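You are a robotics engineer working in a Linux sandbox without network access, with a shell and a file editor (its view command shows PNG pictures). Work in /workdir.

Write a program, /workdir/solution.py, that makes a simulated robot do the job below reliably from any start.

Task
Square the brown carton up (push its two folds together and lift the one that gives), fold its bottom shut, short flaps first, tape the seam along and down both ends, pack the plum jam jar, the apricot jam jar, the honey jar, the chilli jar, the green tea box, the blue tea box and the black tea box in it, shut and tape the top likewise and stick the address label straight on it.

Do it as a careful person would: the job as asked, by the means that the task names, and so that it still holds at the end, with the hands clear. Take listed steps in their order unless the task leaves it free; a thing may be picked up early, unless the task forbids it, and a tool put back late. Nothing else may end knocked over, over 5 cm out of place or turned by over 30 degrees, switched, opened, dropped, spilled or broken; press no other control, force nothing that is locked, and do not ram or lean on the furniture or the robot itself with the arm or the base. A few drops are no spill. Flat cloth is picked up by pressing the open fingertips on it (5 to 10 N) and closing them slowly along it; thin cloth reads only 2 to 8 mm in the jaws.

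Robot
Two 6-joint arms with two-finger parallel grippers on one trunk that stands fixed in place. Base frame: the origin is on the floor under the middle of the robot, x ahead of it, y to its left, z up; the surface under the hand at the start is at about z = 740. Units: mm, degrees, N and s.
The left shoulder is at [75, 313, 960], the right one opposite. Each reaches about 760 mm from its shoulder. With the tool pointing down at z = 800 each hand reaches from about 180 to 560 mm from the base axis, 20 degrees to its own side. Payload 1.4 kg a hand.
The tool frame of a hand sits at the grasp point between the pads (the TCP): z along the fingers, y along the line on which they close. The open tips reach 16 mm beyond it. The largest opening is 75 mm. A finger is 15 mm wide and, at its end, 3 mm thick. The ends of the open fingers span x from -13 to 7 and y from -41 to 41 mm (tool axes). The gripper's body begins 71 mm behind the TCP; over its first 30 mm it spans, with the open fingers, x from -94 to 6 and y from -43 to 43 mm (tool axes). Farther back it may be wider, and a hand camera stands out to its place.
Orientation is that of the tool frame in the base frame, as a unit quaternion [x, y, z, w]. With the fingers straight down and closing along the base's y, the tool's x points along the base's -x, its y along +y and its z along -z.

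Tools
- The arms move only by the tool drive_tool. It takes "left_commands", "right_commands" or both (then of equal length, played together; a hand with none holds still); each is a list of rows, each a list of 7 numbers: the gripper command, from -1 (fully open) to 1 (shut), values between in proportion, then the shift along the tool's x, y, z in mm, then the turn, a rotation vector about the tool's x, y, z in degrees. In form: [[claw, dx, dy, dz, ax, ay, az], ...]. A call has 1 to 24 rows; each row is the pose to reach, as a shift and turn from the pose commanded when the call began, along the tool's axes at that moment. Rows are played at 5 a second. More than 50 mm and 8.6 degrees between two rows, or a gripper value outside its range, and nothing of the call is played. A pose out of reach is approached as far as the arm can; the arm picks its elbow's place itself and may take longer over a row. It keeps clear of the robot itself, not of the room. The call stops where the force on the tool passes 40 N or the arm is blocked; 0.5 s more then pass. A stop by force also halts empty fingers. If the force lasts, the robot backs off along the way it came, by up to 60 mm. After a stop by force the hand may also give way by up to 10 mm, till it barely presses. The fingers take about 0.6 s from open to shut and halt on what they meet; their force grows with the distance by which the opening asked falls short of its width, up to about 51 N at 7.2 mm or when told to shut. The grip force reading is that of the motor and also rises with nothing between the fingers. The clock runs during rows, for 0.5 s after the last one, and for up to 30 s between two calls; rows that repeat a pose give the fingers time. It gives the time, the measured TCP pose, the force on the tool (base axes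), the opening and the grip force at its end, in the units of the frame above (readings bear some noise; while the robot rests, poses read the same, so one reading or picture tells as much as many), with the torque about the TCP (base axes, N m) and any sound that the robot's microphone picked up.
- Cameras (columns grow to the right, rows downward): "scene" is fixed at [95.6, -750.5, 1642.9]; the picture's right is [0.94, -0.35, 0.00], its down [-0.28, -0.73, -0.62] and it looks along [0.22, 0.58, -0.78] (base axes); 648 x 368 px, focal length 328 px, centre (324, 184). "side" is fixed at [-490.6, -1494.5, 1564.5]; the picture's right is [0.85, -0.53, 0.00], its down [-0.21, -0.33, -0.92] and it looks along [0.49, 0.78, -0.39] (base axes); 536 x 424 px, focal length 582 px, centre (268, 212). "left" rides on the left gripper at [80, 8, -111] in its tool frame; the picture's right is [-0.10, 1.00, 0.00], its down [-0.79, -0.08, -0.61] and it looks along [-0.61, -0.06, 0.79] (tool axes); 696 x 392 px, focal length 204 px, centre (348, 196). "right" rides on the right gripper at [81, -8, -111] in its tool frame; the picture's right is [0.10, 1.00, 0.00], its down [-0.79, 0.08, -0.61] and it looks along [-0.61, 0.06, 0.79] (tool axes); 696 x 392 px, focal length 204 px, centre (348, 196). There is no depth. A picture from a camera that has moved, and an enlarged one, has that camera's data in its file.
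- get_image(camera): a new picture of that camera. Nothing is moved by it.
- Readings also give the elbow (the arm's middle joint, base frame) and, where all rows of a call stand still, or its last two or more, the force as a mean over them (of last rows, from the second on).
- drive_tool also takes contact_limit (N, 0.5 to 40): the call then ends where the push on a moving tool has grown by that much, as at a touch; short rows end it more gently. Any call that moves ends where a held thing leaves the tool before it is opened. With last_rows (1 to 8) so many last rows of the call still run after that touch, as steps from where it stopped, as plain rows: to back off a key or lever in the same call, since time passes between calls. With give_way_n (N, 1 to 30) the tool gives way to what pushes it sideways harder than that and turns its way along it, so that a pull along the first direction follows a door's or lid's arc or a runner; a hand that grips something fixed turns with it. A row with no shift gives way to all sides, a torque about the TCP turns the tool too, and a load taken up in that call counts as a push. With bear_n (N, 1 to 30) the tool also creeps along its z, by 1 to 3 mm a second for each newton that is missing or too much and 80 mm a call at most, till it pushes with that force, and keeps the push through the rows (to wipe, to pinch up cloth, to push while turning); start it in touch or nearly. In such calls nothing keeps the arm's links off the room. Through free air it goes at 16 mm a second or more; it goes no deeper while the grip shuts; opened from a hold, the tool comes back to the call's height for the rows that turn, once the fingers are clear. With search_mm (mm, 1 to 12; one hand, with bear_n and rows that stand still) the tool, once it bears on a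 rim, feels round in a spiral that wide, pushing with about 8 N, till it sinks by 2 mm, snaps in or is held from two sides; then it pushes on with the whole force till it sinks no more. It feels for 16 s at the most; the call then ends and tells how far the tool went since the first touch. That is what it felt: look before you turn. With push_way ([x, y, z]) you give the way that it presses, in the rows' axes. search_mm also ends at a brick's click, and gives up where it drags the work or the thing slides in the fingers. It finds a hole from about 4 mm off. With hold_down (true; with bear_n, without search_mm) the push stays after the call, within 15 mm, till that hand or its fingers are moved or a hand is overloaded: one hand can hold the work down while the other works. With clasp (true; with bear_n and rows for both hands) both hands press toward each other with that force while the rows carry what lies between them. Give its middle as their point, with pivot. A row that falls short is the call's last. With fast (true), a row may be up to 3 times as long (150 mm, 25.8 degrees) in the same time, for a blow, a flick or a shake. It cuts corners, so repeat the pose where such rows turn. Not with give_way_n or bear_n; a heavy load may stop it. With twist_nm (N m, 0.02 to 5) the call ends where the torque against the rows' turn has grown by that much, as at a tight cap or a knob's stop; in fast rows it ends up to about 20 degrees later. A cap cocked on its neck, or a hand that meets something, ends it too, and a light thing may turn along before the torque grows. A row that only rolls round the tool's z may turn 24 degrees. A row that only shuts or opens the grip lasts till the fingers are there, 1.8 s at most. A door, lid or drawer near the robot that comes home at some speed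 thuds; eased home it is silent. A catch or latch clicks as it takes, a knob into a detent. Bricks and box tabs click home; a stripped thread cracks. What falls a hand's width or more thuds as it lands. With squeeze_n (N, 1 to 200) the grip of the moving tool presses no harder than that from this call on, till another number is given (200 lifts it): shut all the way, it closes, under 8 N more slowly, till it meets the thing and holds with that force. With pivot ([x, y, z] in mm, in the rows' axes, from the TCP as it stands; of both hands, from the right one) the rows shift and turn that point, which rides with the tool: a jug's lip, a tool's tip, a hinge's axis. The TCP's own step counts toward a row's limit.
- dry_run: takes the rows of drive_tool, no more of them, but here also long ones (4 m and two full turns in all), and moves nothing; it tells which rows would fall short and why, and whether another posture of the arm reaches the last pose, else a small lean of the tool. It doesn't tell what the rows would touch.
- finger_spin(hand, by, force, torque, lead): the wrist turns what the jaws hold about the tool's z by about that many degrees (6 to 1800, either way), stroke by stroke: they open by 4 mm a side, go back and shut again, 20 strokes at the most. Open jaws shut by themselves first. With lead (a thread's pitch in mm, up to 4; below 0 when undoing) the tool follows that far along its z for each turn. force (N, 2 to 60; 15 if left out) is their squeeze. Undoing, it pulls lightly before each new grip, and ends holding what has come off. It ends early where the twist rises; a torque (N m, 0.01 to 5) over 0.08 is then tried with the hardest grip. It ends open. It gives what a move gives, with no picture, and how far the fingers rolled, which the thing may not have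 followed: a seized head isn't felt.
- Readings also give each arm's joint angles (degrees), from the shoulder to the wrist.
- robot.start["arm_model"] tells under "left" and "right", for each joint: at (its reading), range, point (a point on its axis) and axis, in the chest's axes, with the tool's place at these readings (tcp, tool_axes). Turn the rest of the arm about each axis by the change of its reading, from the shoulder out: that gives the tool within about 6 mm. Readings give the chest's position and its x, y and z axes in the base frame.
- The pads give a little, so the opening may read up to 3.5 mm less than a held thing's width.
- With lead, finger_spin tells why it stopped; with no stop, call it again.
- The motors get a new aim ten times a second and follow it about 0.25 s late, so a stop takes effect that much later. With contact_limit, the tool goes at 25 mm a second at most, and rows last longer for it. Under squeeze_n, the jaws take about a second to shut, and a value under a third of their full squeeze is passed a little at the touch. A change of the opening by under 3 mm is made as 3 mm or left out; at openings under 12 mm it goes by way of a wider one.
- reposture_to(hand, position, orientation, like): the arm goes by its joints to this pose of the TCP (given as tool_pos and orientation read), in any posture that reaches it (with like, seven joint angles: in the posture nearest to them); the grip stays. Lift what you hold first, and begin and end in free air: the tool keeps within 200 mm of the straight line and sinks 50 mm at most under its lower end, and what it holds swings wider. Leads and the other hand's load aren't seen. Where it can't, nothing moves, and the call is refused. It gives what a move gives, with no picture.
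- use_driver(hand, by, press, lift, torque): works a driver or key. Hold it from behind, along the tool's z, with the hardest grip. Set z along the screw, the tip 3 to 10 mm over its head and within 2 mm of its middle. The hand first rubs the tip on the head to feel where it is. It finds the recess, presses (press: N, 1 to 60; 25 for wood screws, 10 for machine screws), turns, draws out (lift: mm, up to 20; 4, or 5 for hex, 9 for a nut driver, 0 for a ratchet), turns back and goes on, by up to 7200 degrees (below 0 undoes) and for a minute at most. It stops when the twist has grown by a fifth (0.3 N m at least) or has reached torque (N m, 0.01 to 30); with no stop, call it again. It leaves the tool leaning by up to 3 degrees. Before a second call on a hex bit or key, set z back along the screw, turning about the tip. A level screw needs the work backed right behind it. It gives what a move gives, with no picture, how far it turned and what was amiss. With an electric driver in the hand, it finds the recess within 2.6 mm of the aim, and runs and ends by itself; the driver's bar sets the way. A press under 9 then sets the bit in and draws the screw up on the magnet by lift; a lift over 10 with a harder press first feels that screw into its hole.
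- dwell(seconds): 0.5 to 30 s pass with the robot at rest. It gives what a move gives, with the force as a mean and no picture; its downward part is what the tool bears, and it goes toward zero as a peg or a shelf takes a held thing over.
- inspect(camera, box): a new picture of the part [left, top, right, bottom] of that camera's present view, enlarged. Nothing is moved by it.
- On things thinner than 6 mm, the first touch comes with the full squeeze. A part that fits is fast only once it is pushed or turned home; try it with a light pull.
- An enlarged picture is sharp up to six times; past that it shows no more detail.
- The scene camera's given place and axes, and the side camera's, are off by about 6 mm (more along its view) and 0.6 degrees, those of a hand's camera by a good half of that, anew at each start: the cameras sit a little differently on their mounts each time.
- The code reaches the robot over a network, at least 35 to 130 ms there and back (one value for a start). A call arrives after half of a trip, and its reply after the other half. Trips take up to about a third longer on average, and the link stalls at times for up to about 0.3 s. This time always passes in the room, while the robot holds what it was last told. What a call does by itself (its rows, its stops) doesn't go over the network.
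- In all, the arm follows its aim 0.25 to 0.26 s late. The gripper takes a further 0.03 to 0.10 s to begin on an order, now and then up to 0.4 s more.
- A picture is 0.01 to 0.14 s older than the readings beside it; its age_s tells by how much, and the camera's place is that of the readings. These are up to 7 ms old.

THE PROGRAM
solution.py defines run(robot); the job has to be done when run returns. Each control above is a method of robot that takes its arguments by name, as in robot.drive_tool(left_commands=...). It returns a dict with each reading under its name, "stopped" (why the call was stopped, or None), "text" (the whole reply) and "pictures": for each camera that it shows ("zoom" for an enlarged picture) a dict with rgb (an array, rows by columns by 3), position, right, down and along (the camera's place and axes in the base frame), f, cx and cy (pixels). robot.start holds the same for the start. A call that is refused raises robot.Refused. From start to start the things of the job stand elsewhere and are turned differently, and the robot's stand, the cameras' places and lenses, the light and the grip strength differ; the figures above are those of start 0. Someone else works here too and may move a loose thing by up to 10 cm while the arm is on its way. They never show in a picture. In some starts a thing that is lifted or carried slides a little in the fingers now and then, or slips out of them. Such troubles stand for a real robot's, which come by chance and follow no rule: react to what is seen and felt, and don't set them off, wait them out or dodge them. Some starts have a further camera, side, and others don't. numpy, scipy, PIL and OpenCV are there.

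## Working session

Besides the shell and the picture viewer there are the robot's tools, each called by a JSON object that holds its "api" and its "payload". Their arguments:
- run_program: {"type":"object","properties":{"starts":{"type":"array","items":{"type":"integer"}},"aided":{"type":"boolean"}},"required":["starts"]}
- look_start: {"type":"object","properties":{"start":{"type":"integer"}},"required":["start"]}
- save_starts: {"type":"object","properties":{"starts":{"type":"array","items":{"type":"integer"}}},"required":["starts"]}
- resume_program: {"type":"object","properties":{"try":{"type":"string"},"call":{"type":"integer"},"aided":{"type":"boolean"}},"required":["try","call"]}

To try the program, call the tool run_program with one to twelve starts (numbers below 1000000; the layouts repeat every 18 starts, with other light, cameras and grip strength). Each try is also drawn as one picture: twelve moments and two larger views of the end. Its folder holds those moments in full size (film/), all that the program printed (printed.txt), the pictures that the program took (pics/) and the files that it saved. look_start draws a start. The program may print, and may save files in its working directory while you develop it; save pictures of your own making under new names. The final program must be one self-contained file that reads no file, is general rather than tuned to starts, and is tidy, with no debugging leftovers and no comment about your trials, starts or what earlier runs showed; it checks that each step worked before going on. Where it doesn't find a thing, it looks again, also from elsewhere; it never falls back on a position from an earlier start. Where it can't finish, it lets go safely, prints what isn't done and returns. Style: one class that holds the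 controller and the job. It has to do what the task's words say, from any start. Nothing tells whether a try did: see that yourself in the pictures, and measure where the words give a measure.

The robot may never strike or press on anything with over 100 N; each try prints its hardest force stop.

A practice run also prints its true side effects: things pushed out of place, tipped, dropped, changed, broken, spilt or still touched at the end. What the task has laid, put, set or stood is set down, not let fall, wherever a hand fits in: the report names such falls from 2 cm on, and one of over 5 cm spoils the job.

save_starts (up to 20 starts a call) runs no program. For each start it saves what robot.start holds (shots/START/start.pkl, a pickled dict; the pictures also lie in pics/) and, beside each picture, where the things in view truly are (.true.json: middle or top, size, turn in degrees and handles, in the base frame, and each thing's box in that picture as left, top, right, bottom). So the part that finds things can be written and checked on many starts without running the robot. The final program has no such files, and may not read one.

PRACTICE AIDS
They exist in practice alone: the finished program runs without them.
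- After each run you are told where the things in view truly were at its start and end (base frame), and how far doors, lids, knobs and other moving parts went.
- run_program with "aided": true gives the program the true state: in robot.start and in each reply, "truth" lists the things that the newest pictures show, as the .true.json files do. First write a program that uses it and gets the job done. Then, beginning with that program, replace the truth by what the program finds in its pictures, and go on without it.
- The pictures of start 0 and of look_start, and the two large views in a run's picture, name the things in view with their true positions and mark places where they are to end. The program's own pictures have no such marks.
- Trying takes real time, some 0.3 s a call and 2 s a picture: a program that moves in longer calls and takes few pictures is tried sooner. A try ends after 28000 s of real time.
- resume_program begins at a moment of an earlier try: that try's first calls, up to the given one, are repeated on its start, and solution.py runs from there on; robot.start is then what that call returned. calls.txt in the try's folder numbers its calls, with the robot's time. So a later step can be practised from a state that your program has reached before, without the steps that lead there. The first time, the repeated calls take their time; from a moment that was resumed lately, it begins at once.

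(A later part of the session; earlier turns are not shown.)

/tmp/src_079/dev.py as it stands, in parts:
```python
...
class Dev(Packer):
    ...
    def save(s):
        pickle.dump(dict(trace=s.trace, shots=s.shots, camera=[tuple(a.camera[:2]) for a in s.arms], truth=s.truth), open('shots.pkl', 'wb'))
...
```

```bash
cd /workdir && cat > tools/ends.py <<'EOF'
import sys, glob
from PIL import Image, ImageDraw
run=sys.argv[1]; ds=sorted(glob.glob(f'/workdir/runs/{run}_start*'), key=lambda d:int(d.split('start')[1]))
if len(sys.argv)>2: ds=[d for d in ds if d.split('start')[1] in sys.argv[2:]]
w,h=440,250
W=Image.new('RGB',(4*w,((len(ds)+3)//4)*h))
for k,d in enumerate(ds):
    im=Image.open(sorted(glob.glob(d+'/film/*.png'))[-1]).convert('RGB')
    im=im.resize((w,h),Image.LANCZOS); ImageDraw.Draw(im).text((4,4),d.split('start')[1],fill='yellow'); W.paste(im,(k%4*w,k//4*h))
W.save('/workdir/view/a.png'); print(W.size)
EOF
python tools/ends.py 079; cat tools/tp.py
```

```text
(1760, 750)
"""tp.py RUN [which] : tape stroke trace, roller in the true carton frame"""
import sys,pickle,glob; sys.path.insert(0,'/workdir')
from solution import *
I=lambda v:str(np.round(v).astype(int).tolist()).replace(' ','')
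f=glob.glob(f'/workdir/runs/{sys.argv[1]}*/shots.pkl')[0]; D=pickle.load(open(f,'rb')); T={}; P=(ROLLER-TAPING_GRIP.p)@TAPING_GRIP.R
for e in D['trace']:
    T.update(e['truth']); w=e['where']
    if '/tape:' in w and e['site'] is not None and e['site'][1]==float(sys.argv[2] if len(sys.argv)>2 else 187) and 'right' in e['moved']:
        x,h=e['site']; R=rot(Z,x[2]); L=lambda p:(vec(*p)-(x[0],x[1],TABLE+h))@R; a=e['arms']['right']
        o=f"{e['n']} aim{I(L(a['aim'][0]+a['aim'][1]@P)[1:])} roll{I(L(a['p']+a['R']@P))} F{I(vec(*a['F'])@R)} w{a['w']:.1f}"
        g=e['truth'].get('red tape gun')
        if g and 'handles' in g: o+=f" hdl{I((vec(*g['handles'][0])-a['p'])@a['R'])} c{I((vec(*g['centre'])-a['p'])@a['R'])}"
        end='bottom' if h>150 else 'top'
        c=e['truth'].get('brown carton'); o+=f" | fw{I(L(c['centre'])[:2])} y{wrap(c['yaw']+90-x[2],180):.0f} t{c['tilt']}" if c else ''
        o+=' '+' '.join(f"{T[f'brown carton {k} {end} flap']['now']:.0f}" for k in('front','back')); print(o)
```

View /workdir/view/a.png

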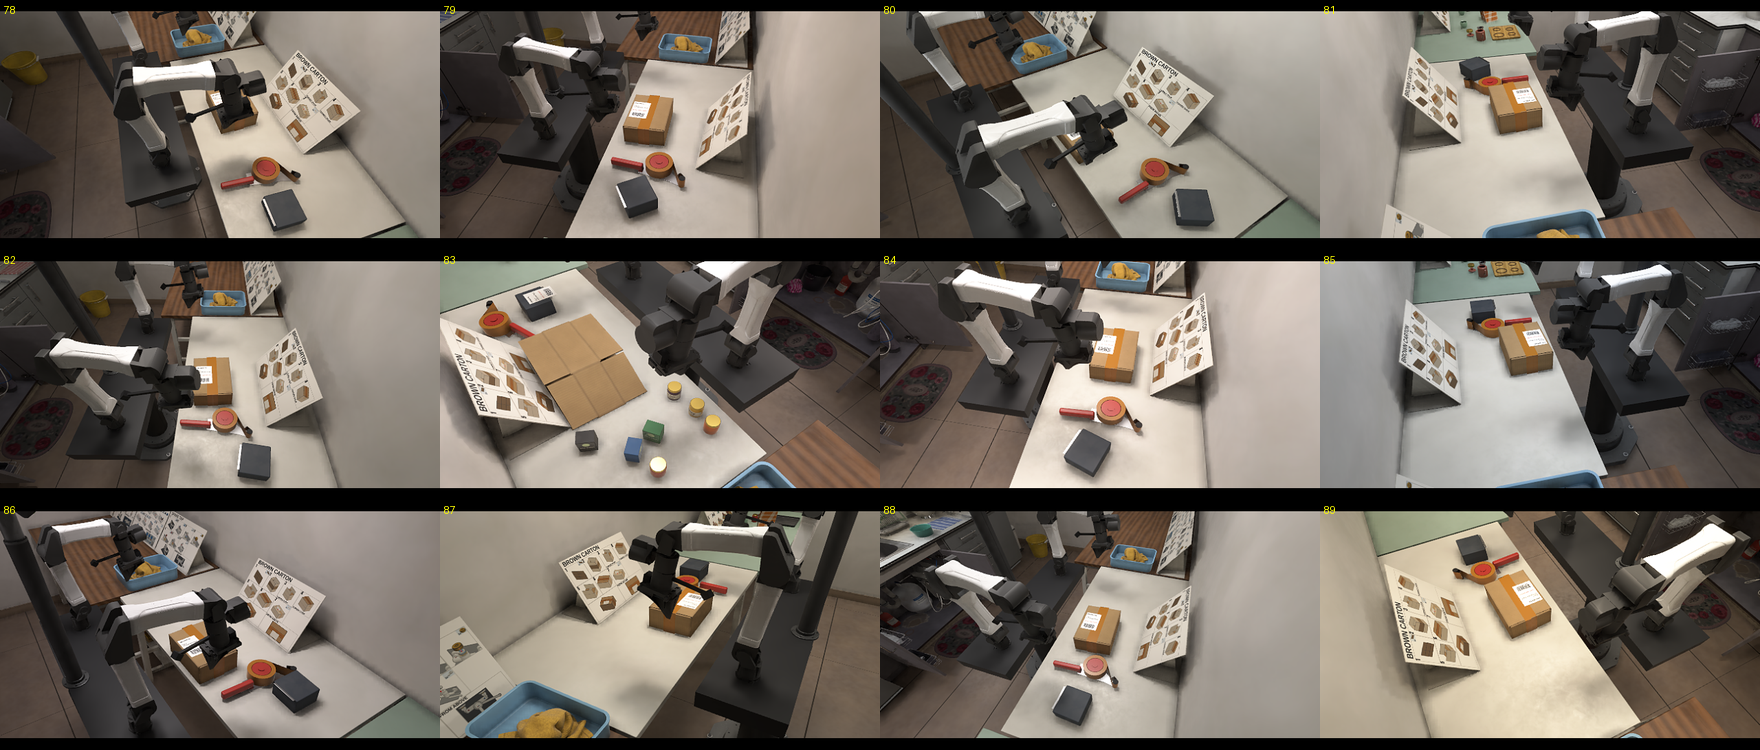

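```bash
cd /workdir && cat > tools/mon.py <<'EOF'
"""mon.py RUN_startN t0 t1 [max] : montage of the program's pictures between two times"""
import sys, glob, os
from PIL import Image, ImageDraw
d=glob.glob(f'/workdir/runs/{sys.argv[1]}*')[0]; t0,t1=map(float,sys.argv[2:4]); mx=int(sys.argv[4]) if len(sys.argv)>4 else 12
calls=[l.split() for l in open(d+'/calls.txt')]
shots=[(int(c[0]),float(c[1])) for c in calls if c[3]=='get_image']
pics=sorted((f for f in glob.glob(d+'/pics/*.png') if not os.path.basename(f).startswith('000')), key=lambda f:int(os.path.basename(f).split('_')[0]))
print(len(shots),len(pics))
sel=[(n,t,f) for (n,t),f in zip(shots,pics) if t0<=t<=t1][:mx]
cols=3 if len(sel)<=9 else 4; w=1560//cols; h=w*392//696
W=Image.new('RGB',(cols*w,(len(sel)+cols-1)//cols*h))
for k,(n,t,f) in enumerate(sel):
    im=Image.open(f).convert('RGB').resize((w,h),Image.LANCZOS); ImageDraw.Draw(im).text((4,4),f'{n} {t:.0f}s {os.path.basename(f)}',fill='yellow'); W.paste(im,(k%cols*w,k//cols*h))
W.save('/workdir/view/a.png')
print(' '.join(f'{c[0]}:{float(c[1]):.0f}{c[3][0] if c[3][:2]!="dr" else ""}' for c in calls if t0<=float(c[1])<=t1))
EOF
python tools/mon.py 079_start89 660 735 6
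```

```text
104 104
279:663 280:666 281:668 282:669 283:671 284:677 285:678 286:680 287:681 288:683 289:684g 290:686 291:688 292:688g 293:691 294:694 295:697 296:699 297:700 298:702 299:704 300:706 301:707 302:708r 303:709 304:710 305:711r 306:715 307:718 308:721 309:722g 310:725 311:728 312:728g 313:732
```

View /workdir/view/a.png

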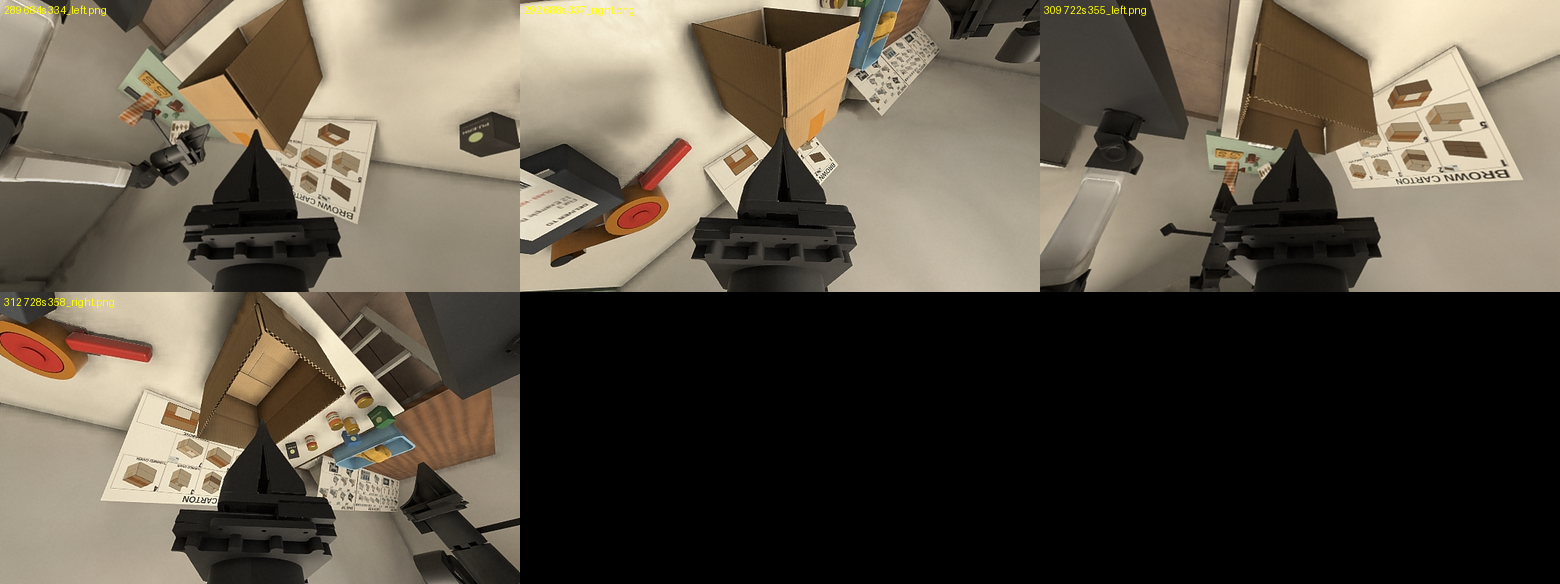

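```bash
cd /workdir && cat src/c_motion.py; cat src/b_work.py
```

```text
class Packer:
    """The controller of both arms, their cameras, and the job."""

    def __init__(self, robot):
        self.robot = robot
        self.reply = robot.start
        self.random = np.random.default_rng(0)
        self.left, self.right = self.new_arm("left", -1), self.new_arm("right", 1)
        self.arms = (self.left, self.right)
        self.patience = 14      # how many more times a step may be tried again
        self.ripped = False     # whether tape has been heard to run off its roll
        self.surveyed = False
        self.table = None
        self.carton = None
        self.gun = None
        self.label = None
        self.goods = []
        self.site = None        # the place and height that work() counts poses from

    # ------------------------------------------------------------ arm control

    def new_arm(self, name, side):
        """errors: offsets of the joints (6), of the base (3) and of the camera's mount (3 + 3)."""
        arm = SimpleNamespace(name=name, side=side, errors=np.zeros(15), way=np.zeros(6), trim=np.zeros(6),
                              casts=[], held=None)
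        self.carry(arm)
        (p, R), picture = self.reading(arm)[:2], self.robot.start["pictures"][name]
        arm.camera = Pose(R.T @ (picture["position"] - p), R.T @ camera_axes(picture))
        arm.command = self.reading(arm)._replace(grip=min(self.width(arm), OPEN))
        arm.aim = self.pose(arm)._replace(grip=arm.command.grip)
        return arm

    @staticmethod
    def carry(arm, balls=np.zeros((0, 4)), weight=0.0, centre=np.zeros(3), point=vec(0, 0, 16)):
        """Tell an arm what it holds: its outline, its weight and where that acts, and its working point."""
        arm.cargo, arm.weight, arm.centre, arm.point = balls, weight, centre, point

    def other(self, arm):
        return self.right if arm is self.left else self.left

    def width(self, arm):
        return self.reply[arm.name + "_gripper_width"]

    def reading(self, arm):
        return Pose(vec(*self.reply[arm.name + "_tool_pos"]),
                    Rotation.from_quat(self.reply[arm.name + "_orientation"]).as_matrix())

    def joints(self, arm):
        return inverse(arm.side, *self.reading(arm)[:2])

    @staticmethod
    def true_pose(arm, q):
        p, R, _ = forward(arm.side, q + arm.errors[:6] + SAG * gravity(q))
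        return Pose(p + arm.errors[6:9], R)

    def pose(self, arm):
        return self.true_pose(arm, self.joints(arm) + PLAY * arm.way)

    @staticmethod
    def exact(arm, p, R):
        """The joint readings for true poses, whether within the limits or not."""
        q = inverse(arm.side, p - arm.errors[6:9], R) - arm.errors[:6]
        return q - SAG * gravity(q)

    def solve(self, arm, pose):
        """The joint readings that come nearest to a true pose."""
        q = self.exact(arm, pose.p, pose.R)
        if slack(q) > 2:
            return q

        def miss(x):
            got = self.true_pose(arm, x)
            return np.r_[got.p - pose.p, 1.5 * rotvec(got.R @ pose.R.T)]

        return least_squares(miss, np.clip(q, LOW + 2.1, HIGH - 2.1), bounds=(LOW + 2, HIGH - 2), xtol=1e-4).x

    def reachable(self, arm, pose, spare=6):
        """The pose, its wrist leant toward the shoulder as far as reach demands."""
        across = np.cross((pose.p - shoulder(arm.side)) * (1, 1, 0), Z)
        axes = rot(across, np.arange(0., 62, 2)) @ pose.R
        room = np.minimum(slack(self.exact(arm, pose.p, axes)), spare)
        return pose._replace(R=axes[room.argmax()])

    @staticmethod
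    def order(arm, q, force):
        """The pose to command so that the soft joints come to q and the tool exerts a force."""
        q = (q + arm.way * (FRICTION - PLAY) + DROOP * gravity(q) + arm.trim
             + yielding(arm.side, q, force, arm.point) + yielding(arm.side, q, Z * arm.weight, arm.centre))
        return Pose(*forward(arm.side, np.clip(q, LOW + (.5, .5, -4, .5, .5, .5), HIGH - (.5, .5, -4, .5, .5, .5)))[:2])

    def call(self, control, **arguments):
        try:
            reply = getattr(self.robot, control)(**arguments)
        except self.robot.Refused as refusal:
            raise RuntimeError(f"{control} was refused: {refusal}")
        if "left_tool_pos" in reply:
            self.reply = reply
            self.ripped |= any(line.startswith("heard") and "rip" in line for line in reply["text"].splitlines())
        return reply

    def send(self, orders, **options):
        """Play (arm, commanded poses) pairs together. Raises if a call ends before its last row.

        A loaded arm gets a pause at the end of each call, to catch up.
        """
        rows = [[] for _ in orders]
        for k in range(len(orders[0][1])):
            spans = [(poses[k - 1] if k else arm.command, poses[k]) for arm, poses in orders]
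            parts = int(max(max(length(b.p - a.p) / 49, length(rotvec(a.R.T @ b.R)) / 8.4) for a, b in spans)) + 1
            for row, (a, b) in zip(rows, spans):
                row += [between(a, b, (i + 1) / parts) for i in range(parts)]
        pause = 3 if len(rows[0]) > 24 and any(arm.weight for arm, _ in orders) else 0
        for first in range(0, len(rows[0]), 24 - pause):
            for (arm, _), row in zip(orders, rows):
                (p, R), part = arm.command[:2], row[first:first + 24 - pause]
                options[arm.name + "_commands"] = [
                    np.r_[1 - 2 * to.grip / OPEN, R.T @ (to.p - p), rotvec(R.T @ to.R)].tolist()
                    for to in part + part[-1:] * pause]
                arm.command = part[-1]
            reply = self.call("drive_tool", **options)
            short = [line for line in reply["text"].splitlines() if "out of reach" in line or "would meet" in line]
            if reply["stopped"] or short:
                for arm, _ in orders:
                    arm.command = self.reading(arm)._replace(grip=arm.command.grip)
                    arm.aim = self.pose(arm)._replace(grip=arm.command.grip)
                raise RuntimeError(reply["stopped"] or short[0])

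    def resume(self, arm):
        """In free air after a stop: make the commanded pose known again."""
        arm.command = self.reading(arm)._replace(grip=arm.command.grip)
        self.call("reposture_to", hand=arm.name, position=list(self.reply[arm.name + "_tool_pos"]),
                  orientation=list(self.reply[arm.name + "_orientation"]),
                  like=list(self.reply[arm.name + "_joint angles"]))

    def go(self, left=None, right=None, step=30, turn=6, hold=0, settle=0):
        """Move either hand or both along straight lines through true poses."""
        paths = [(arm, [arm.aim] + ([way] if isinstance(way, Pose) else list(way)))
                 for arm, way in zip(self.arms, (left, right)) if way is not None]
        stations = [[] for _ in paths]
        for k in range(1, len(paths[0][1])):
            for _, way in paths:
                if way[k].grip is None:
                    way[k] = way[k]._replace(grip=way[k - 1].grip)
            spans = [way[k - 1:k + 1] for _, way in paths]
            parts = int(max(max(length(b.p - a.p) / step, length(rotvec(a.R.T @ b.R)) / turn,
                                length(b.force - a.force) / 2) for a, b in spans) - 1e-6) + 1
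            for row, (a, b) in zip(stations, spans):
                row += [between(a, b, (i + 1) / parts) for i in range(parts)]
        orders = []
        for (arm, way), row in zip(paths, stations):
            arm.trim, last, poses = np.zeros(6), self.solve(arm, arm.aim), []
            for pose in row:
                q = self.solve(arm, pose)
                moves = abs(q - last) > .08
                arm.way, last = np.where(moves, np.sign(q - last), arm.way), np.where(moves, q, last)
                poses.append(self.order(arm, q, pose.force)._replace(grip=pose.grip))
            arm.aim = way[-1]
            orders.append((arm, poses + poses[-1:] * hold))
        self.send(orders)
        for _ in range(settle):
            self.settle(*[arm for arm, _ in paths])

    def work(self, left=None, right=None, **options):
        """As go, with poses in the frame of the present site."""
        self.go(*[way and [placed(pose, *self.site) for pose in ([way] if isinstance(way, Pose) else way)]
                  for way in (left, right)], **options)

    def drive(self, arm, way, **options):
        self.go(**{arm.name: way}, **options)

    def settle(self, *arms):
        """Take out what the joints' friction has left of the way to the aim."""
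        orders = []
        for arm in arms:
            q = self.solve(arm, arm.aim)
            now, goal = self.pose(arm), self.true_pose(arm, q)
            if length(now.p - goal.p) > 2.5 or length(rotvec(now.R.T @ goal.R)) > 1:
                error = q - self.joints(arm) - PLAY * arm.way
                moves = abs(error) > (.15, .25, .25, .3, .3, .5)
                arm.way, arm.trim = np.where(moves, np.sign(error), arm.way), arm.trim + .8 * error * moves
                orders.append((arm, [self.order(arm, q, arm.aim.force)._replace(grip=arm.aim.grip)] * 2))
        if orders:
            self.send(orders)

    def jaws(self, arm, width, squeeze=200):
        """Work the fingers alone and give their opening once they are at rest."""
        arm.aim = arm.aim._replace(grip=width)
        for _ in range(4):
            before = self.width(arm)
            self.send([(arm, [arm.command._replace(grip=width)])], squeeze_n=squeeze)
            if abs(self.width(arm) - before) < 1 or abs(self.width(arm) - width) < 1:
                break
        return self.width(arm)

    def wait(self, seconds):
        self.call("dwell", seconds=seconds)

    # ------------------------------------------------------------ keeping clear

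    def outline(self, arm, q, width):
        """The arm at N sets of joint readings, as convex groups of balls, each (N, count, 4)."""
        p, R, chain = forward(arm.side, q + arm.errors[:6])
        p = p + arm.errors[6:9]
        top, elbow, bend, wrist, centre = (point + arm.errors[6:9] for point in chain)
        hand = hand_balls(arm.side, width) + ([arm.cargo] if len(arm.cargo) else [])
        groups = [(p[:, None] + balls[:, :3] @ R.transpose(0, 2, 1), balls[:, 3]) for balls in hand]
        out = np.cross(unit(centre - wrist), level(arm.side * q[:, 0] + 90))
        for a, b, radius, count in ((centre + 50 * out, centre + 70 * out, 38, 2), (wrist, centre, 30, 3),
                                    (bend, wrist, 36, 5), (elbow, bend, 42, 2), (top, elbow, 35, 5)):
            groups.append((a[:, None] + (b - a)[:, None] * np.linspace(0, 1, count)[:, None], radius))
        return [np.dstack([points, np.broadcast_to(radius, points.shape[:2])]) for points, radius in groups]

    def clearances(self, arm, q, width, blocks, partner=True):
        """The room at N sets of joint readings to each of: the table, the robot's own parts and the blocks."""
        groups = self.outline(arm, q, width)
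        balls, front = np.hstack(groups), np.hstack(groups[:-3])
        room = [balls[..., 2] - balls[..., 3] - TABLE, gap(front, MAST) - 40]
        room += [gap(front, block) - 20 for block in (PLATFORM, *COLUMNS)]
        room += [gap(balls, block) for block in blocks]
        room.append(self.apart(front, groups[-1]) - 5)
        if partner:
            other = self.other(arm)
            theirs = np.hstack(self.outline(other, self.joints(other)[None], other.aim.grip))
            room.append(self.apart(balls[:, ::2], theirs[:, ::2]) - 55)
        return np.stack([each.min(1) for each in room], 1)

    @staticmethod
    def apart(a, b):
        distance = length(a[:, :, None, :3] - b[:, None, :, :3]) - a[:, :, None, 3] - b[:, None, :, 3]
        return distance.min(2)

    def route(self, arm, goal, width, margin=25):
        """Joint readings that lead from the arm's aim to a goal and keep clear of everything."""
        start, blocks = self.solve(arm, arm.aim), self.obstacles()
        ends = self.clearances(arm, np.array([start, goal]), width, blocks)
        ends = np.minimum(ends, np.maximum(ends.min(1, keepdims=True), 10))

        def densely(stops):
            return np.vstack([np.linspace(a, b, int(abs((b - a) * (1.6, 1.6, 1.3, 1, 1, .7)).max() / 6) + 2)[1:]
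                              for a, b in zip(stops, stops[1:])])

        def excess(path):
            """Near its ends a path may be as close to a thing as they are."""
            points = np.vstack([path, (path + np.vstack([start, path[:-1]])) / 2])
            from_ends = abs(points[:, None] - (start, goal)).max(2, keepdims=True)
            need = np.minimum((ends - 2 + .7 * np.maximum(from_ends - 3, 0)).min(1), margin)
            return np.maximum(need - self.clearances(arm, points, width, blocks), 0).max(1).sum() / 2

        def raised(q, height):
            p, R = self.true_pose(arm, q)[:2]
            return self.solve(arm, self.reachable(arm, Pose(p + Z * max(height - p[2], 10), R)))

        options, lifted = [[]], raised(start, 880)
        for height in (900, 970, 1030, 1090):
            a, middle, b = (raised(q, height) for q in (start, (start + goal) / 2, goal))
            options += [[middle], [lifted, middle], [a], [b], [a, b]]
        tried = []
        for attempt in range(300):
            if attempt < len(options):
                stops = options[attempt]
            else:
                stops = min(tried, key=lambda entry: entry[0])[1] or [(start + goal) / 2]
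                stops = stops if len(stops) > 2 or attempt % 3 else [stops[0], (stops[0] + stops[-1]) / 2, stops[-1]]
                stops = [np.clip(q + self.random.normal(0, 9, 6), LOW + 5, HIGH - 5) for q in stops]
            path = densely([start, *stops, goal])
            tried.append((excess(path), stops, path))
            if tried[-1][0] == 0:
                return path
        worst, _, path = min(tried, key=lambda entry: entry[0])
        if worst > 30:
            raise RuntimeError(f"the {arm.name} hand finds no free way")
        return path

    def move(self, arm, pose, step=45, hold=0, settle=0):
        """Take a hand to a pose by a way that keeps clear of everything. It opens halfway, or shuts at the end."""
        wide = max(arm.aim.grip, pose.grip or SHUT)
        path = self.route(arm, self.solve(arm, pose), max(wide, self.width(arm)))
        way = [self.true_pose(arm, q)._replace(grip=wide if 2 * k > len(path) else None)
               for k, q in enumerate(path[:-1])]
        self.drive(arm, way + [pose], step=step, turn=8, hold=hold, settle=settle)

    def approach(self, left=None, right=None, **options):
        """As move, with poses in the frame of the present site."""
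        for arm, pose in ((self.right, right), (self.left, left)):
            if pose:
                self.move(arm, placed(pose, *self.site), **options)

    def room(self, arm, poses, blocks, width=SHUT):
        """For each true pose, the least of the room round the arm and twice the slack of its joints."""
        q = self.exact(arm, vec(*[pose.p for pose in poses]), vec(*[pose.R for pose in poses]))
        room = 2 * slack(q)
        near = room > 0
        if near.any():
            room[near] = np.minimum(room[near], self.clearances(arm, q[near], width, blocks, False).min(1))
        return room

    def rest_pose(self, arm):
        p = shoulder(arm.side) + (235, -20 * arm.side, 60)
        return self.reachable(arm, Pose(p, leaning(-X, 10), None if len(arm.cargo) else SHUT))

    def stay(self, arm, pose):
        """Take a hand to a pose unless it is there."""
        if length(arm.aim.p - pose.p) > 30:
            self.move(arm, pose, hold=2)

    def rest(self, *arms):
        for arm in arms:
            self.stay(arm, self.rest_pose(arm))
# ---------------------------------------------------------------- hand poses, in the frame of the thing worked on

DOWN = frame(-Z, -X)


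def placed(pose, x, height=0.0):
    R = rot(Z, x[2])
    return Pose(R @ pose.p + (x[0], x[1], TABLE + height), R @ pose.R, pose.grip, R @ pose.force)


def tip(x, y, z, R, grip=SHUT, force=np.zeros(3)):
    """The pose with the fingertips at a point, none of their corners lower."""
    return touching(vec(x, y, z), R, grip)._replace(force=force)


def fold_site(flat, share=1.0):
    """The hands work as far out along the flat carton's folds as keeps their cameras off the robot's platform."""
    need = max(325 - shifted(flat, -25, 214)[0], 350 - shifted(flat, -35, -217)[0])
    return shifted(flat, share * np.clip(need, 0, 50))


def brace(y, z, push=0, lean=32, x=-25):
    """The left fingers at the flat carton's left fold, leant so as to bear on its lower layer."""
    return tip(x, y, z, rot(X, -lean) @ DOWN, force=-push * Y)


def lifter(y, z, force=np.zeros(3), lean=12, x=-35):
    """The right fingers at its right fold."""
    return tip(x, y, z, rot(X, lean) @ rot(Y, -25) @ DOWN, force=force)


def lifting(angle, push, lean=1, off=0):
    """They push toward the left fold, at first upright so as to bear on the upper layer."""
    y, z = -35 - 170 * cos(angle), 170 * sin(angle) + 1
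    return lifter(y - off, z, push * unit(vec(0, 205 - y, 4 - z)), np.interp(angle, (10, 18, 30), (lean, 12, 20)))


def overbending(angle, off=0):
    return lifter(-35 - 160 * cos(angle) - off, 160 * sin(angle), lean=20, x=-20)


def clasping(side, half, pitch, push=0, lean=42):
    """Shut fingers on a wall at y = half or -half, pointing ahead and down by the pitch."""
    inward = side * Y
    R = frame(inward * sin(lean) + vec(cos(pitch), 0, -sin(pitch)) * cos(lean), vec(-sin(pitch), 0, -cos(pitch)))
    return Pose(-inward * half - 16 * R[:, 2], R, SHUT, inward * push)


# From here on heights count from the hinges of the long flaps.

def on_short_flap(out, angle, R, push, off, span, reach=60, x=0):
    way, normal = Z * cos(angle) - out * sin(angle), out * cos(angle) + Z * sin(angle)
    point = out * HALF_LONG + (x, 0, -3.5) + way * reach + normal * (1.75 + off)
    return touching(point, R, span, push, normal, span)


def astride(side, shear, grip, back=0):
    """A hand has the upper edge of the upright short flap on its side."""
    return backed(Pose(vec(0, -side * HALF_LONG, 68), rot(Z, shear) @ leaning(-X, 25), grip), back)


def left_flap(angle, push=0, off=0):
    return on_short_flap(Y, angle, leaning(Y, 40), push, off, 70, np.interp(angle, (15, 50), (70, 60)))


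def right_flap(angle, push=0, off=0):
    """On the empty carton, with two fingertips far apart so that it keeps square."""
    R = leaning(-Y, np.interp(angle, (30, 100), (28, 12)), Y)
    return on_short_flap(-Y, angle, R, push, off, 70, np.interp(angle, (15, 50), (73, 60)))


def right_top_flap(angle, push=0, off=0):
    return on_short_flap(-Y, angle, leaning(-X, 28), push, off, 0, 62, 16)


def keeping(angle, push=0, off=0):
    """The left hand keeps its short flap down and leaves room for the right hand."""
    return on_short_flap(Y, angle, leaning(Y, 58), push, off, 50, 56)


def wedge(angle, push=0, lift=0, grip=OPEN):
    """The open right hand holds both short flaps, one with each finger."""
    reach, bias = np.interp(angle, (65, 93), (70, 78)), np.interp(angle, (65, 93), (40, 45))
    return tip(16, reach * sin(angle) + bias - HALF_LONG, reach * cos(angle) - 1.7 + lift,
               leaning(-X, 20), grip, -push * Z)


HOVERING = moved(wedge(93, 0, 75, SHUT), -45 * Y)
NEAR, FAR = -1, 1


def pinching(flap, angle, grip=SHUT, push=0, back=0):
    """The left hand has the left end of a long flap between its fingers."""
    T = rot(Y, -flap * angle)
    pose = Pose(flap * HALF_WIDE * X + T @ vec(0, 103, 64), T @ leaning(Y, 73), grip)
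    return backed(pose, back, force=-push * Z)


def holding(angle, push=0, lift=0):
    """The right hand keeps the near long flap down."""
    return tip(60 * sin(angle) - HALF_WIDE, -50, 1.7 + 60 * cos(angle) + lift, leaning(-X, 20), OPEN,
               push * (X * cos(angle) - Z * sin(angle)))


def sweeping(flap, angle, push=0, lift=0, off=0):
    """One left finger turns a long flap; once both are shut, each finger holds one of them."""
    lean = np.interp(angle, (20, 54, 75), (55, 48, 36)) if flap == NEAR else 44
    x = flap * (HALF_WIDE - 62 * sin(angle) + (1.7 + off) * cos(angle) - 22.5)
    return tip(x, 94 if flap == NEAR else 60, 1.7 * sin(angle) + 62 * cos(angle) + lift, leaning(Y, lean), 45,
               -push * (Z * sin(angle) + flap * X * cos(angle)))


def anchoring(lift, push=0):
    """The left hand pins the carton down beside the seam."""
    return tip(68, 20, 1.7 + lift, leaning(level(30), 45, Y), force=-push * Z)


def dragging(grip, back=0):
    """The left hand has the upper edge of the upright far flap."""
    return backed(Pose(vec(HALF_WIDE, 30, 72), leaning(Y, 25), grip), back)


# The hand on the gun's handle, in the gun's frame: to move it about, and to tape with it.
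MOVING_GRIP = Pose(vec(44, 0, -7), leaning(-X, 20))
TAPING_GRIP = Pose(vec(46, 0, -7), leaning(-X, 8, X))


def rolling(grip, y, z, rise, force=np.zeros(3)):
    """The hand when the roller's axis is at (y, z) over the seam and the handle rises toward +y."""
    R = frame(-X, -Y * cos(rise) - Z * sin(rise))
    return Pose(vec(0, y, z) + R @ (grip.p - ROLLER), R @ grip.R, SHUT, force)


def on_label(x, z, pitch, grip=SHUT, aside=0, turn=0):
    """Fingertips that point along x and down by the pitch, one above the other."""
    R = frame(vec(cos(pitch), 0, -sin(pitch)), Y) @ rot(Y, turn)
    return Pose(vec(x, aside, z) - 16 * R[:, 2], R, grip)


def dabbing(x, z, push=0):
    return tip(x, 0, z, leaning(X, 30), 44, -push * Z)


def on_good(size, tilt, depth=25, yaw=0, roll=0):
    """Fingers that reach a depth below a good's top, the wrist leant along their x and rolled about it."""
    R = rot(Z, yaw) @ rot(X, roll) @ leaning(X, tilt)
    return Pose(Z * (size[2] - depth + 7 * cos(tilt)) - 9 * R[:, 2], R)


# A way to take a good: the hand in the good's frame, the same when it has been put down, and its size then.
Grip = namedtuple("Grip", "before after size")


def packing_grips(size, step):
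    """The hand keeps high enough for its camera to clear the carton's flaps."""
    return [Grip(hand, hand, size) for hand in (on_good(size, -8, 14, yaw) for yaw in range(0, 360, step))]


def shifting_grips(size, skews=(0,)):
    """Any grip that keeps a good as it is. A skew one turns a box a little as the fingers shut."""
    step = 10 if size is JAR[0] else 90 if standing(size) else 180
    yaws = [yaw + skew for yaw in range(0, 360, step) for skew in skews]
    tilts, leans = (range(0, 70, 10), (0,)) if standing(size) else (range(-45, 61, 15), (-20, 0, 20))
    angles = product(tilts, yaws, leans)
    return [Grip(hand, hand, size) for hand in (on_good(size, tilt, 25, *turns) for tilt, *turns in angles)]


def righting_grips(size):
    """A lying good is taken aslant, so that it can be stood up. A jar's lid lies toward its x."""
    upright, grips = JAR[0] if size is JAR[1] else TEA[0], []
    for end, tilt in product((0,) if size is JAR[1] else (0, 180), (50, 58, -45)):
        hand, axes = on_good(upright, tilt), rot(Z, end) @ frame(X, np.sign(tilt) * Z)
        before = Pose(axes @ (hand.p - Z * upright[2] / 2) + Z * size[2] / 2, axes @ hand.R)
        grips.append(Grip(before, on_good(upright, tilt, yaw=90 * (size[1] != upright[1])), upright))
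    return grips


# Where the goods go in the carton, in the order of packing: x, y and the heading of the hand's x.
SLOTS = {"jar": ((48, -58, 0), (-48, -58, 180), (0, 91, 90), (48, 54, 0)),
         "tea": ((46, -2, 0), (-46, -2, 180), (-46, 52, 180))}
```

```bash
cd /workdir && for d in runs/073_* runs/077_* runs/078_*; do echo -n "${d#runs/}: "; awk '/== squaring/{print prev; f=1} f&&/carton \[/{print} /== standing/{exit} {if(/carton \[/)prev=$0}' $d/printed.txt | sed -E 's/.*carton \[ *(-?[0-9]+) +(-?[0-9]+) +(-?[0-9]+) +(-?[0-9]+).*k=([0-9]).*wall ([0-9]+).*/(\1,\2 y\3 s\4 k\5 w\6)/' | tr '\n' ' '; echo; done
```

```text
073_start54: (408,-56 y9 s4 k0 w94) (457,-58 y0 s-2 k0 w88) (421,-56 y11 s-2 k0 w88) 
073_start55: (365,46 y0 s-5 k0 w86) (457,-57 y0 s-9 k0 w81) (417,-51 y17 s-11 k0 w77) 
073_start56: (485,-11 y2 s3 k0 w94) (412,-54 y11 s-1 k0 w90) 
073_start57: (495,-31 y22 s4 k0 w94) (413,-52 y18 s-14 k0 w77) 
073_start58: (381,-68 y24 s-4 k0 w86) (456,-56 y1 s-6 k0 w84) (415,-54 y13 s-5 k0 w86) 
073_start59: (451,-15 y7 s4 k0 w94) (415,-52 y15 s-8 k0 w83) 
073_start60: (452,-160 y15 s3 k0 w94) (418,-57 y11 s-1 k0 w87) 
073_start61: (435,-44 y9 s3 k0 w94) (416,-53 y14 s-4 k0 w85) 
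073_start62: (478,-114 y10 s-2 k0 w88) (433,-53 y14 s-7 k0 w82) 
073_start63: (421,-56 y10 s4 k0 w94) (425,-46 y7 s-10 k0 w71) (443,12 y6 s-11 k1 w78) (443,9 y5 s-11 k0 w78) (415,-54 y11 s-1 k0 w88) 
073_start64: (462,-9 y-17 s4 k0 w94) (417,-55 y15 s-5 k0 w84) 
073_start65: (345,-46 y3 s-2 k0 w87) (453,-55 y0 s-6 k0 w84) (415,-53 y13 s-5 k0 w86) 
077_start66: 
077_start67: (497,-19 y4 s4 k0 w94) (417,-56 y13 s-5 k0 w85) 
077_start68: (534,-20 y3 s4 k0 w94) (430,-57 y12 s-3 k0 w87) 
077_start69: (482,-53 y5 s0 k0 w94) (415,-54 y15 s-7 k0 w84) 
077_start70: (384,0 y16 s-7 k0 w83) (445,-53 y4 s-17 k0 w72) (447,-11 y4 s-8 k1 w82) (446,-14 y4 s-8 k0 w82) (415,-55 y11 s-2 k0 w87) 
077_start71: (460,-28 y-14 s2 k0 w92) (417,-54 y16 s-8 k0 w82) 
077_start72: (391,-153 y9 s4 k0 w94) (457,-55 y-1 s0 k0 w89) (421,-56 y13 s-5 k0 w85) 
077_start73: (380,37 y-1 s4 k0 w94) (457,-59 y1 s0 k0 w90) (415,-53 y10 s0 k0 w89) 
077_start74: (483,-12 y4 s5 k0 w94) (410,-56 y13 s-5 k0 w85) 
077_start75: (482,-50 y18 s-4 k0 w85) (416,-54 y15 s-7 k0 w82) 
077_start76: (386,-60 y25 s-13 k0 w77) (442,-58 y6 s-18 k0 w72) (445,-36 y7 s-21 k1 w69) (444,-36 y7 s-20 k0 w69) (445,-13 y7 s-14 k1 w76) (444,-13 y7 s-14 k0 w76) (443,19 y7 s-8 k1 w81) (443,18 y6 s-9 k0 w81) (417,-58 y11 s0 k0 w90) 
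077_start77: (469,-49 y4 s4 k0 w94) (416,-50 y13 s-6 k0 w85) 
078_start76: 
```

```bash
cd /workdir && cat src/b_shapes.py; sed -n 1,78p src/f_goods.py; cat tools/tr.py
```

```text
# ---------------------------------------------------------------- the things
# A place on the table is (x, y, yaw). The carton's own x runs across it, away from the robot,
# and its own y along it, to the left.

def place(parts, x):
    """Convex parts given in a thing's own frame, set on the table."""
    R = rot(Z, x[2])
    return [part @ R.T + (x[0], x[1], TABLE) for part in parts]


def block_at(x, middle, half):
    return Block(place([vec(*middle)], x)[0], rot(Z, x[2]), vec(*half))


def shifted(x, ahead, left=0.0, turn=0.0):
    """A place moved along its own axes."""
    return vec(*place([vec(ahead, left, 0)], x)[0][:2], x[2] + turn)


def flat_carton(x):
    """The upper faces of the flat carton."""
    def face(reach, *stations):
        return vec(*[(side * reach, y, z) for side in (-1, 1) for y, z in stations])

    return place([face(136.5, (-201.5, 13.5), (31.5, 13.5)), face(132.6, (38.5, 13.4), (201.5, 6.7)),
                  face(50.5, (-205, 13.5), (35, 13.5)), face(47, (35, 13.5), (205, 6.6)),
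                  face(130, (20, 13.5), (50, 13))], x)


# The opened carton's stances: its axes, the angle of the flaps at its own lower end, its middle's height.
Stance = namedtuple("Stance", "R lower height")
LYING = Stance(rot(Y, -90), 0, 88.5)
BOTTOM_UP = Stance(np.eye(3), 0, 136.5)
ON_END = Stance(rot(X, -90), 90, 123.5)
UPRIGHT = Stance(np.eye(3), 90, 52.3)
HALF_LONG, HALF_WIDE, HALF_HIGH = 121.7, 86.8, 50.5


def panels(x, stance):
    """Walls and flaps as blocks. x: place, shear, and the upper flaps' angles (left, right, near, far)."""
    across, blocks = level(x[3]), []
    walls = ((HALF_LONG * Y, across, HALF_WIDE, 47), (-HALF_LONG * Y, across, HALF_WIDE, 47),
             (-HALF_WIDE * across, Y, HALF_LONG, HALF_HIGH), (HALF_WIDE * across, Y, HALF_LONG, HALF_HIGH))
    for (middle, along, half, high), upper in zip(walls, x[4:]):
        out = unit(middle - along * (middle @ along))
        blocks.append((middle, (along, out, Z), (half + 1.7, 1.75, high)))
        for end, angle in ((Z, upper), (-Z, stance.lower)):
            way, normal = end * cos(angle) - out * sin(angle), end * sin(angle) + out * cos(angle)
            blocks.append((middle + end * high + way * 43, (along, normal, way), (half - 5.2, 1.75, 43)))
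    R = rot(Z, x[2]) @ stance.R
    centre = vec(x[0], x[1], TABLE + stance.height * (cos(x[3]) if stance is LYING else 1))
    return [Block(centre + R @ p, R @ np.stack(axes, 1), vec(*half)) for p, axes, half in blocks]


def carton_blocks(x, stance):
    return panels(x, stance) if stance else [block_at(x, (0, 0, 7), (137, 205, 7))]


def carton_shape(stance):
    return (lambda x: [corners(block) for block in panels(x, stance)]) if stance else flat_carton


def carton_at(x, shear=0, flaps=(0, 0, 0, 0)):
    return vec(*x[:3], shear, *flaps)


# How the upper flaps stand at the stages of folding, when no hand holds them.
FLAP_STAGES = (0, 0, 0, 0), (70, 70, 0, 0), (80, 80, 45, 0), (88, 88, 50, 50), (90, 90, 90, 90)

# The tape gun's frame lies in the middle of its handle, with x toward the roller.
GUN_HEIGHT, GUN_WEIGHT, GUN_CENTRE, ROLLER = 29.0, .45 * 9.81, vec(105, 15, 0), vec(231, -34, 0)
GUN_RED = [vec(*product((-65, 65), (-10, 10), (-11, 11))), cylinder(38, 24, 25) + (126, 28, 0)]
GUN_ROLL = cylinder(54, -23, 25, 32) + (126, 28, 0)
GUN_BALLS = vec(*[(x, 0, 0, 15) for x in (-55, -25, 5, 35, 65)], (185, -15, 0, 27), (222, -22, 0, 27),
                *[(126 + 30 * cos(a), 28 + 30 * sin(a), 0, 26) for a in range(0, 360, 60)])


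def gun_shape(x):
    return place([part + Z * GUN_HEIGHT for part in GUN_RED], x)


def gun_balls(places):
    """The gun's outline at each of N places."""
    middles = places[:, None] * (1, 1, 0) + GUN_BALLS[:, :3] @ rot(Z, places[:, 2]).transpose(0, 2, 1)
    return np.dstack([middles + Z * (TABLE + GUN_HEIGHT), np.broadcast_to(GUN_BALLS[:, 3], middles.shape[:2])])


def gun_blocks(x):
    return [block_at(x, (0, 0, 29), (65, 11, 13)), block_at(x, (126, 28, 29), (50, 50, 25)),
            block_at(x, (205, -20, 29), (38, 26, 27))]


# The label's free end points along its own -x.
LABEL, FEEDER_HEIGHT = vec(*product((-57, 57), (-38, 38), (0,))), 75.0


def label_shape(x):
    return place([LABEL + Z * FEEDER_HEIGHT], x)


# How many goods there are of each look, and their sizes as they stand and as they may lie.
GOODS = {"gold": 4, "green": 1, "blue": 1, "black": 1}
JAR = (vec(46, 46, 62), vec(62, 46, 46))
JAR_FOOT = vec(*product((-27, -20), (-12, 0, 12), (23,)))
TEA = (vec(52, 40, 68), vec(68, 52, 40), vec(68, 40, 52))


def standing(size):
    return size[2] > size[0]


def good_block(good):
    return block_at(good.x, Z * good.size[2] / 2, good.size / 2 * ((.92, .92, 1) if good.look == "gold" else 1))


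def good_shape(good):
    """The shape function of a tea box, or of a jar's lid."""
    if good.look != "gold":
        part = (CUBE + Z) * good.size / 2
    else:
        part = cylinder(22, 53, 62) if standing(good.size) else cylinder(22, 22, 31) @ rot(Y, 90).T + Z * 23
    return lambda x: place([part + Z * good.floor], x)


    # ------------------------------------------------------------ where the work is done

    def spot(self, name):
        """Where the carton stands for each part of the job, within both hands' reach and on the table."""
        near = self.table.near
        if name == "packing":
            ahead = max(390, near + 115) - 60
            aside = np.sqrt(430 ** 2 - ahead ** 2)
            return vec(60 + ahead, 300 - aside, heading(vec(aside, ahead)))
        return {"folding": vec(max(415, near + 120), -55, 10), "taping": vec(max(425, near + 120), -65, 54),
                "turning": vec(max(435, near + 130), -50, 0), "closing": vec(max(428, near + 115), -60, 54)}[name]

    def reserved(self):
        """The room that the carton still needs on the table."""
        blocks = [block_at(self.spot("packing"), (0, 0, 50), (105, 140, 50))]
        if self.carton.stance is not UPRIGHT:
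            blocks.append(block_at(self.spot("turning"), (10, -15, 50), (195, 165, 50)))
        if self.carton.stance is None:
            blocks.append(block_at(self.carton.x, (10, -37, 50), (175, 135, 50)))
        return blocks

    def low_passes(self, arm):
        """Poses close over the table that an arm still has to go through with the carton."""
        flat, poses = self.carton.x, []
        if self.carton.stance is None:
            if arm is self.left:
                poses += [brace(214, 0), brace(145, 12, 0, 35), brace(80, 8, 0, 60, -15)]
            else:
                poses += [lifter(-215, 3), lifting(30, 0), lifting(60, 0), lifter(-155, 160), lifter(-245, 190)]
            poses = [placed(pose, fold_site(flat)) for pose in poses]
            start = shifted(flat, -30, -37) if flat[0] > 410 else self.spot("folding") + (10, 0, -10)
            poses += [placed(clasping(arm.side, half, 32), start, 90) for half in (122, 150)]
        if self.carton.stance is not UPRIGHT:
            turning = self.spot("turning") - (20, 0, 0)
            poses += [placed(clasping(arm.side, half, 45), turning, 100) for half in (87, 115)]
        return poses

    def swept(self, arm):
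        """The balls of an arm in all its low passes."""
        q = [self.solve(arm, pose) for pose in self.low_passes(arm)]
        return np.hstack(self.outline(arm, vec(*q), SHUT)).reshape(-1, 4) if q else vec((0, 0, 0, 0))

    def leeway(self, blocks, arm):
        """How far each block is from the carton's reserved room and an arm's low passes."""
        zones, balls = self.reserved(), self.swept(arm)
        return vec(*[min(gap(balls, block).min() - 4,
                         *[gap(np.c_[corners(block), np.zeros(8)], zone).min() for zone in zones]) for block in blocks])

    # ------------------------------------------------------------ taking and putting

    def take(self, arm, thing, pose, width, squeeze, note_load):
        """Shut the fingers on a thing at a pose and lift it off the table."""
        self.drive(arm, pose, step=15, settle=1)
        if length(self.pose(arm).p - pose.p) > 16:
            raise RuntimeError(f"the {arm.name} fingers don't get round {thing.name}")
        if not -6.5 < self.jaws(arm, SHUT, squeeze) - width < 9:
            raise RuntimeError(f"the {arm.name} hand has missed {thing.name}")
        arm.held, arm.source, arm.girth = thing, pose, min(self.width(arm), width)
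        note_load()
        self.drive(arm, self.reachable(arm, moved(pose, 40 * Z, grip=SHUT)), step=15)
        self.check_hold(arm)

    def check_hold(self, arm):
        if self.width(arm) < arm.girth - 6:
            raise RuntimeError(f"{arm.held.name} has left the {arm.name} hand")

    def put(self, arm, pose, opening):
        """Set down what a hand holds close above a pose, let go and draw back."""
        pose = pose._replace(grip=SHUT)
        self.drive(arm, self.reachable(arm, moved(pose, 20 * Z)), step=20, settle=1)
        self.check_hold(arm)
        self.drive(arm, moved(pose, -3 * Z), step=7, hold=1)
        if self.pose(arm).p[2] > pose.p[2] + 22:
            raise RuntimeError(f"{arm.held.name} doesn't go down into its place")
        self.carry(arm)
        self.drive(arm, pose, hold=1)
        arm.held = None
        self.jaws(arm, min(arm.girth + opening, OPEN))
"""tr.py RUN n0 n1 [thing words]"""
import sys,pickle,glob,numpy as np
from scipy.spatial.transform import Rotation
np.set_printoptions(precision=0,suppress=True,linewidth=200)
D=pickle.load(open(glob.glob(f'/workdir/runs/{sys.argv[1]}*/shots.pkl')[0],'rb')); I=lambda v:str(np.round(v).astype(int).tolist()).replace(' ','')
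for e in D['trace']:
    if int(sys.argv[2])<=e['n']<=int(sys.argv[3]):
        o=f"{e['n']} {e['where'].split('/')[-1]}"
        for h in e['moved']:
            a=e['arms'][h]; o+=f" {h[0]}{I(a['p'])} e{I(a['p']-a['aim'][0])} r{np.linalg.norm(Rotation.from_matrix(a['R']@a['aim'][1].T).as_rotvec(degrees=True)):.0f} F{I(a['F'])} w{a['w']:.0f}"
        for w in sys.argv[4:]:
            if w=='q': o+=''.join(' q'+I(e['arms'][h]['q']) for h in e['moved'])
            for k,t in e['truth'].items():
                if w!='q' and (k.endswith(w) or k.startswith(w)) : o+=f" |{w[:9]} "+(f"{t['now']:.0f}" if 'flap' in k else I(t['centre'])+(f" {t['yaw']:.0f}/{t['tilt']}" if 'yaw' in t else f" {t['now']:.0f}"))
        print(o)
```

```bash
cd /workdir && grep -c "doesn't open\|passed its limit" runs/07[37]_*/printed.txt | sed 's/runs.//; s/.printed.txt//' | tr '\n' ' '; grep "carton \[" runs/078_start76/printed.txt | cut -c1-150; python tools/mon.py 079_start80 965 1075 16
```

```text
073_start54:2 073_start55:0 073_start56:0 073_start57:0 073_start58:0 073_start59:0 073_start60:0 073_start61:0 073_start62:0 073_start63:0 073_start64:0 073_start65:0 077_start66:0 077_start67:0 077_start68:0 077_start69:0 077_start70:1 077_start71:0 077_start72:0 077_start73:0 077_start74:0 077_start75:0 077_start76:0 077_start77:0   [199|2] carton [440 -71   5   1  -2  -2  -2   2] d=[ -5 -36  -2] s=0.85 k=0/1 true [434. -66. 828.] yaw 4 wall 94 bb0 fb1 lb0 rb-1 bt-1 ft0 lt1 rt0
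  [214|4] carton [420 -55  12  -3   0   1  -2   2] d=[5 0 2] s=0.93 k=0/2 true [412. -56. 876.] yaw 11 wall 87 bb0 fb1 lb0 rb-1 bt-1 ft0 lt1 rt0
126 126
463:966 464:967 465:968 466:969 467:973 468:974 469:975 470:976r 471:980 472:986 473:986g 474:988 475:988r 476:992 477:998 478:998g 479:999 480:1000 481:1001 482:1005 483:1006 484:1007 485:1008r 486:1012 487:1017 488:1017g 489:1018 490:1019 491:1020 492:1021 493:1025 494:1026 495:1027 496:1028r 497:1032 498:1038 499:1038g 500:1041 501:1041g 502:1046 503:1049 504:1049g 505:1051 506:1051g 507:1052 508:1054 509:1055r 510:1059 511:1065 512:1065g 513:1068 514:1068g 515:1071 516:1071g 517:1073 518:1074g
```

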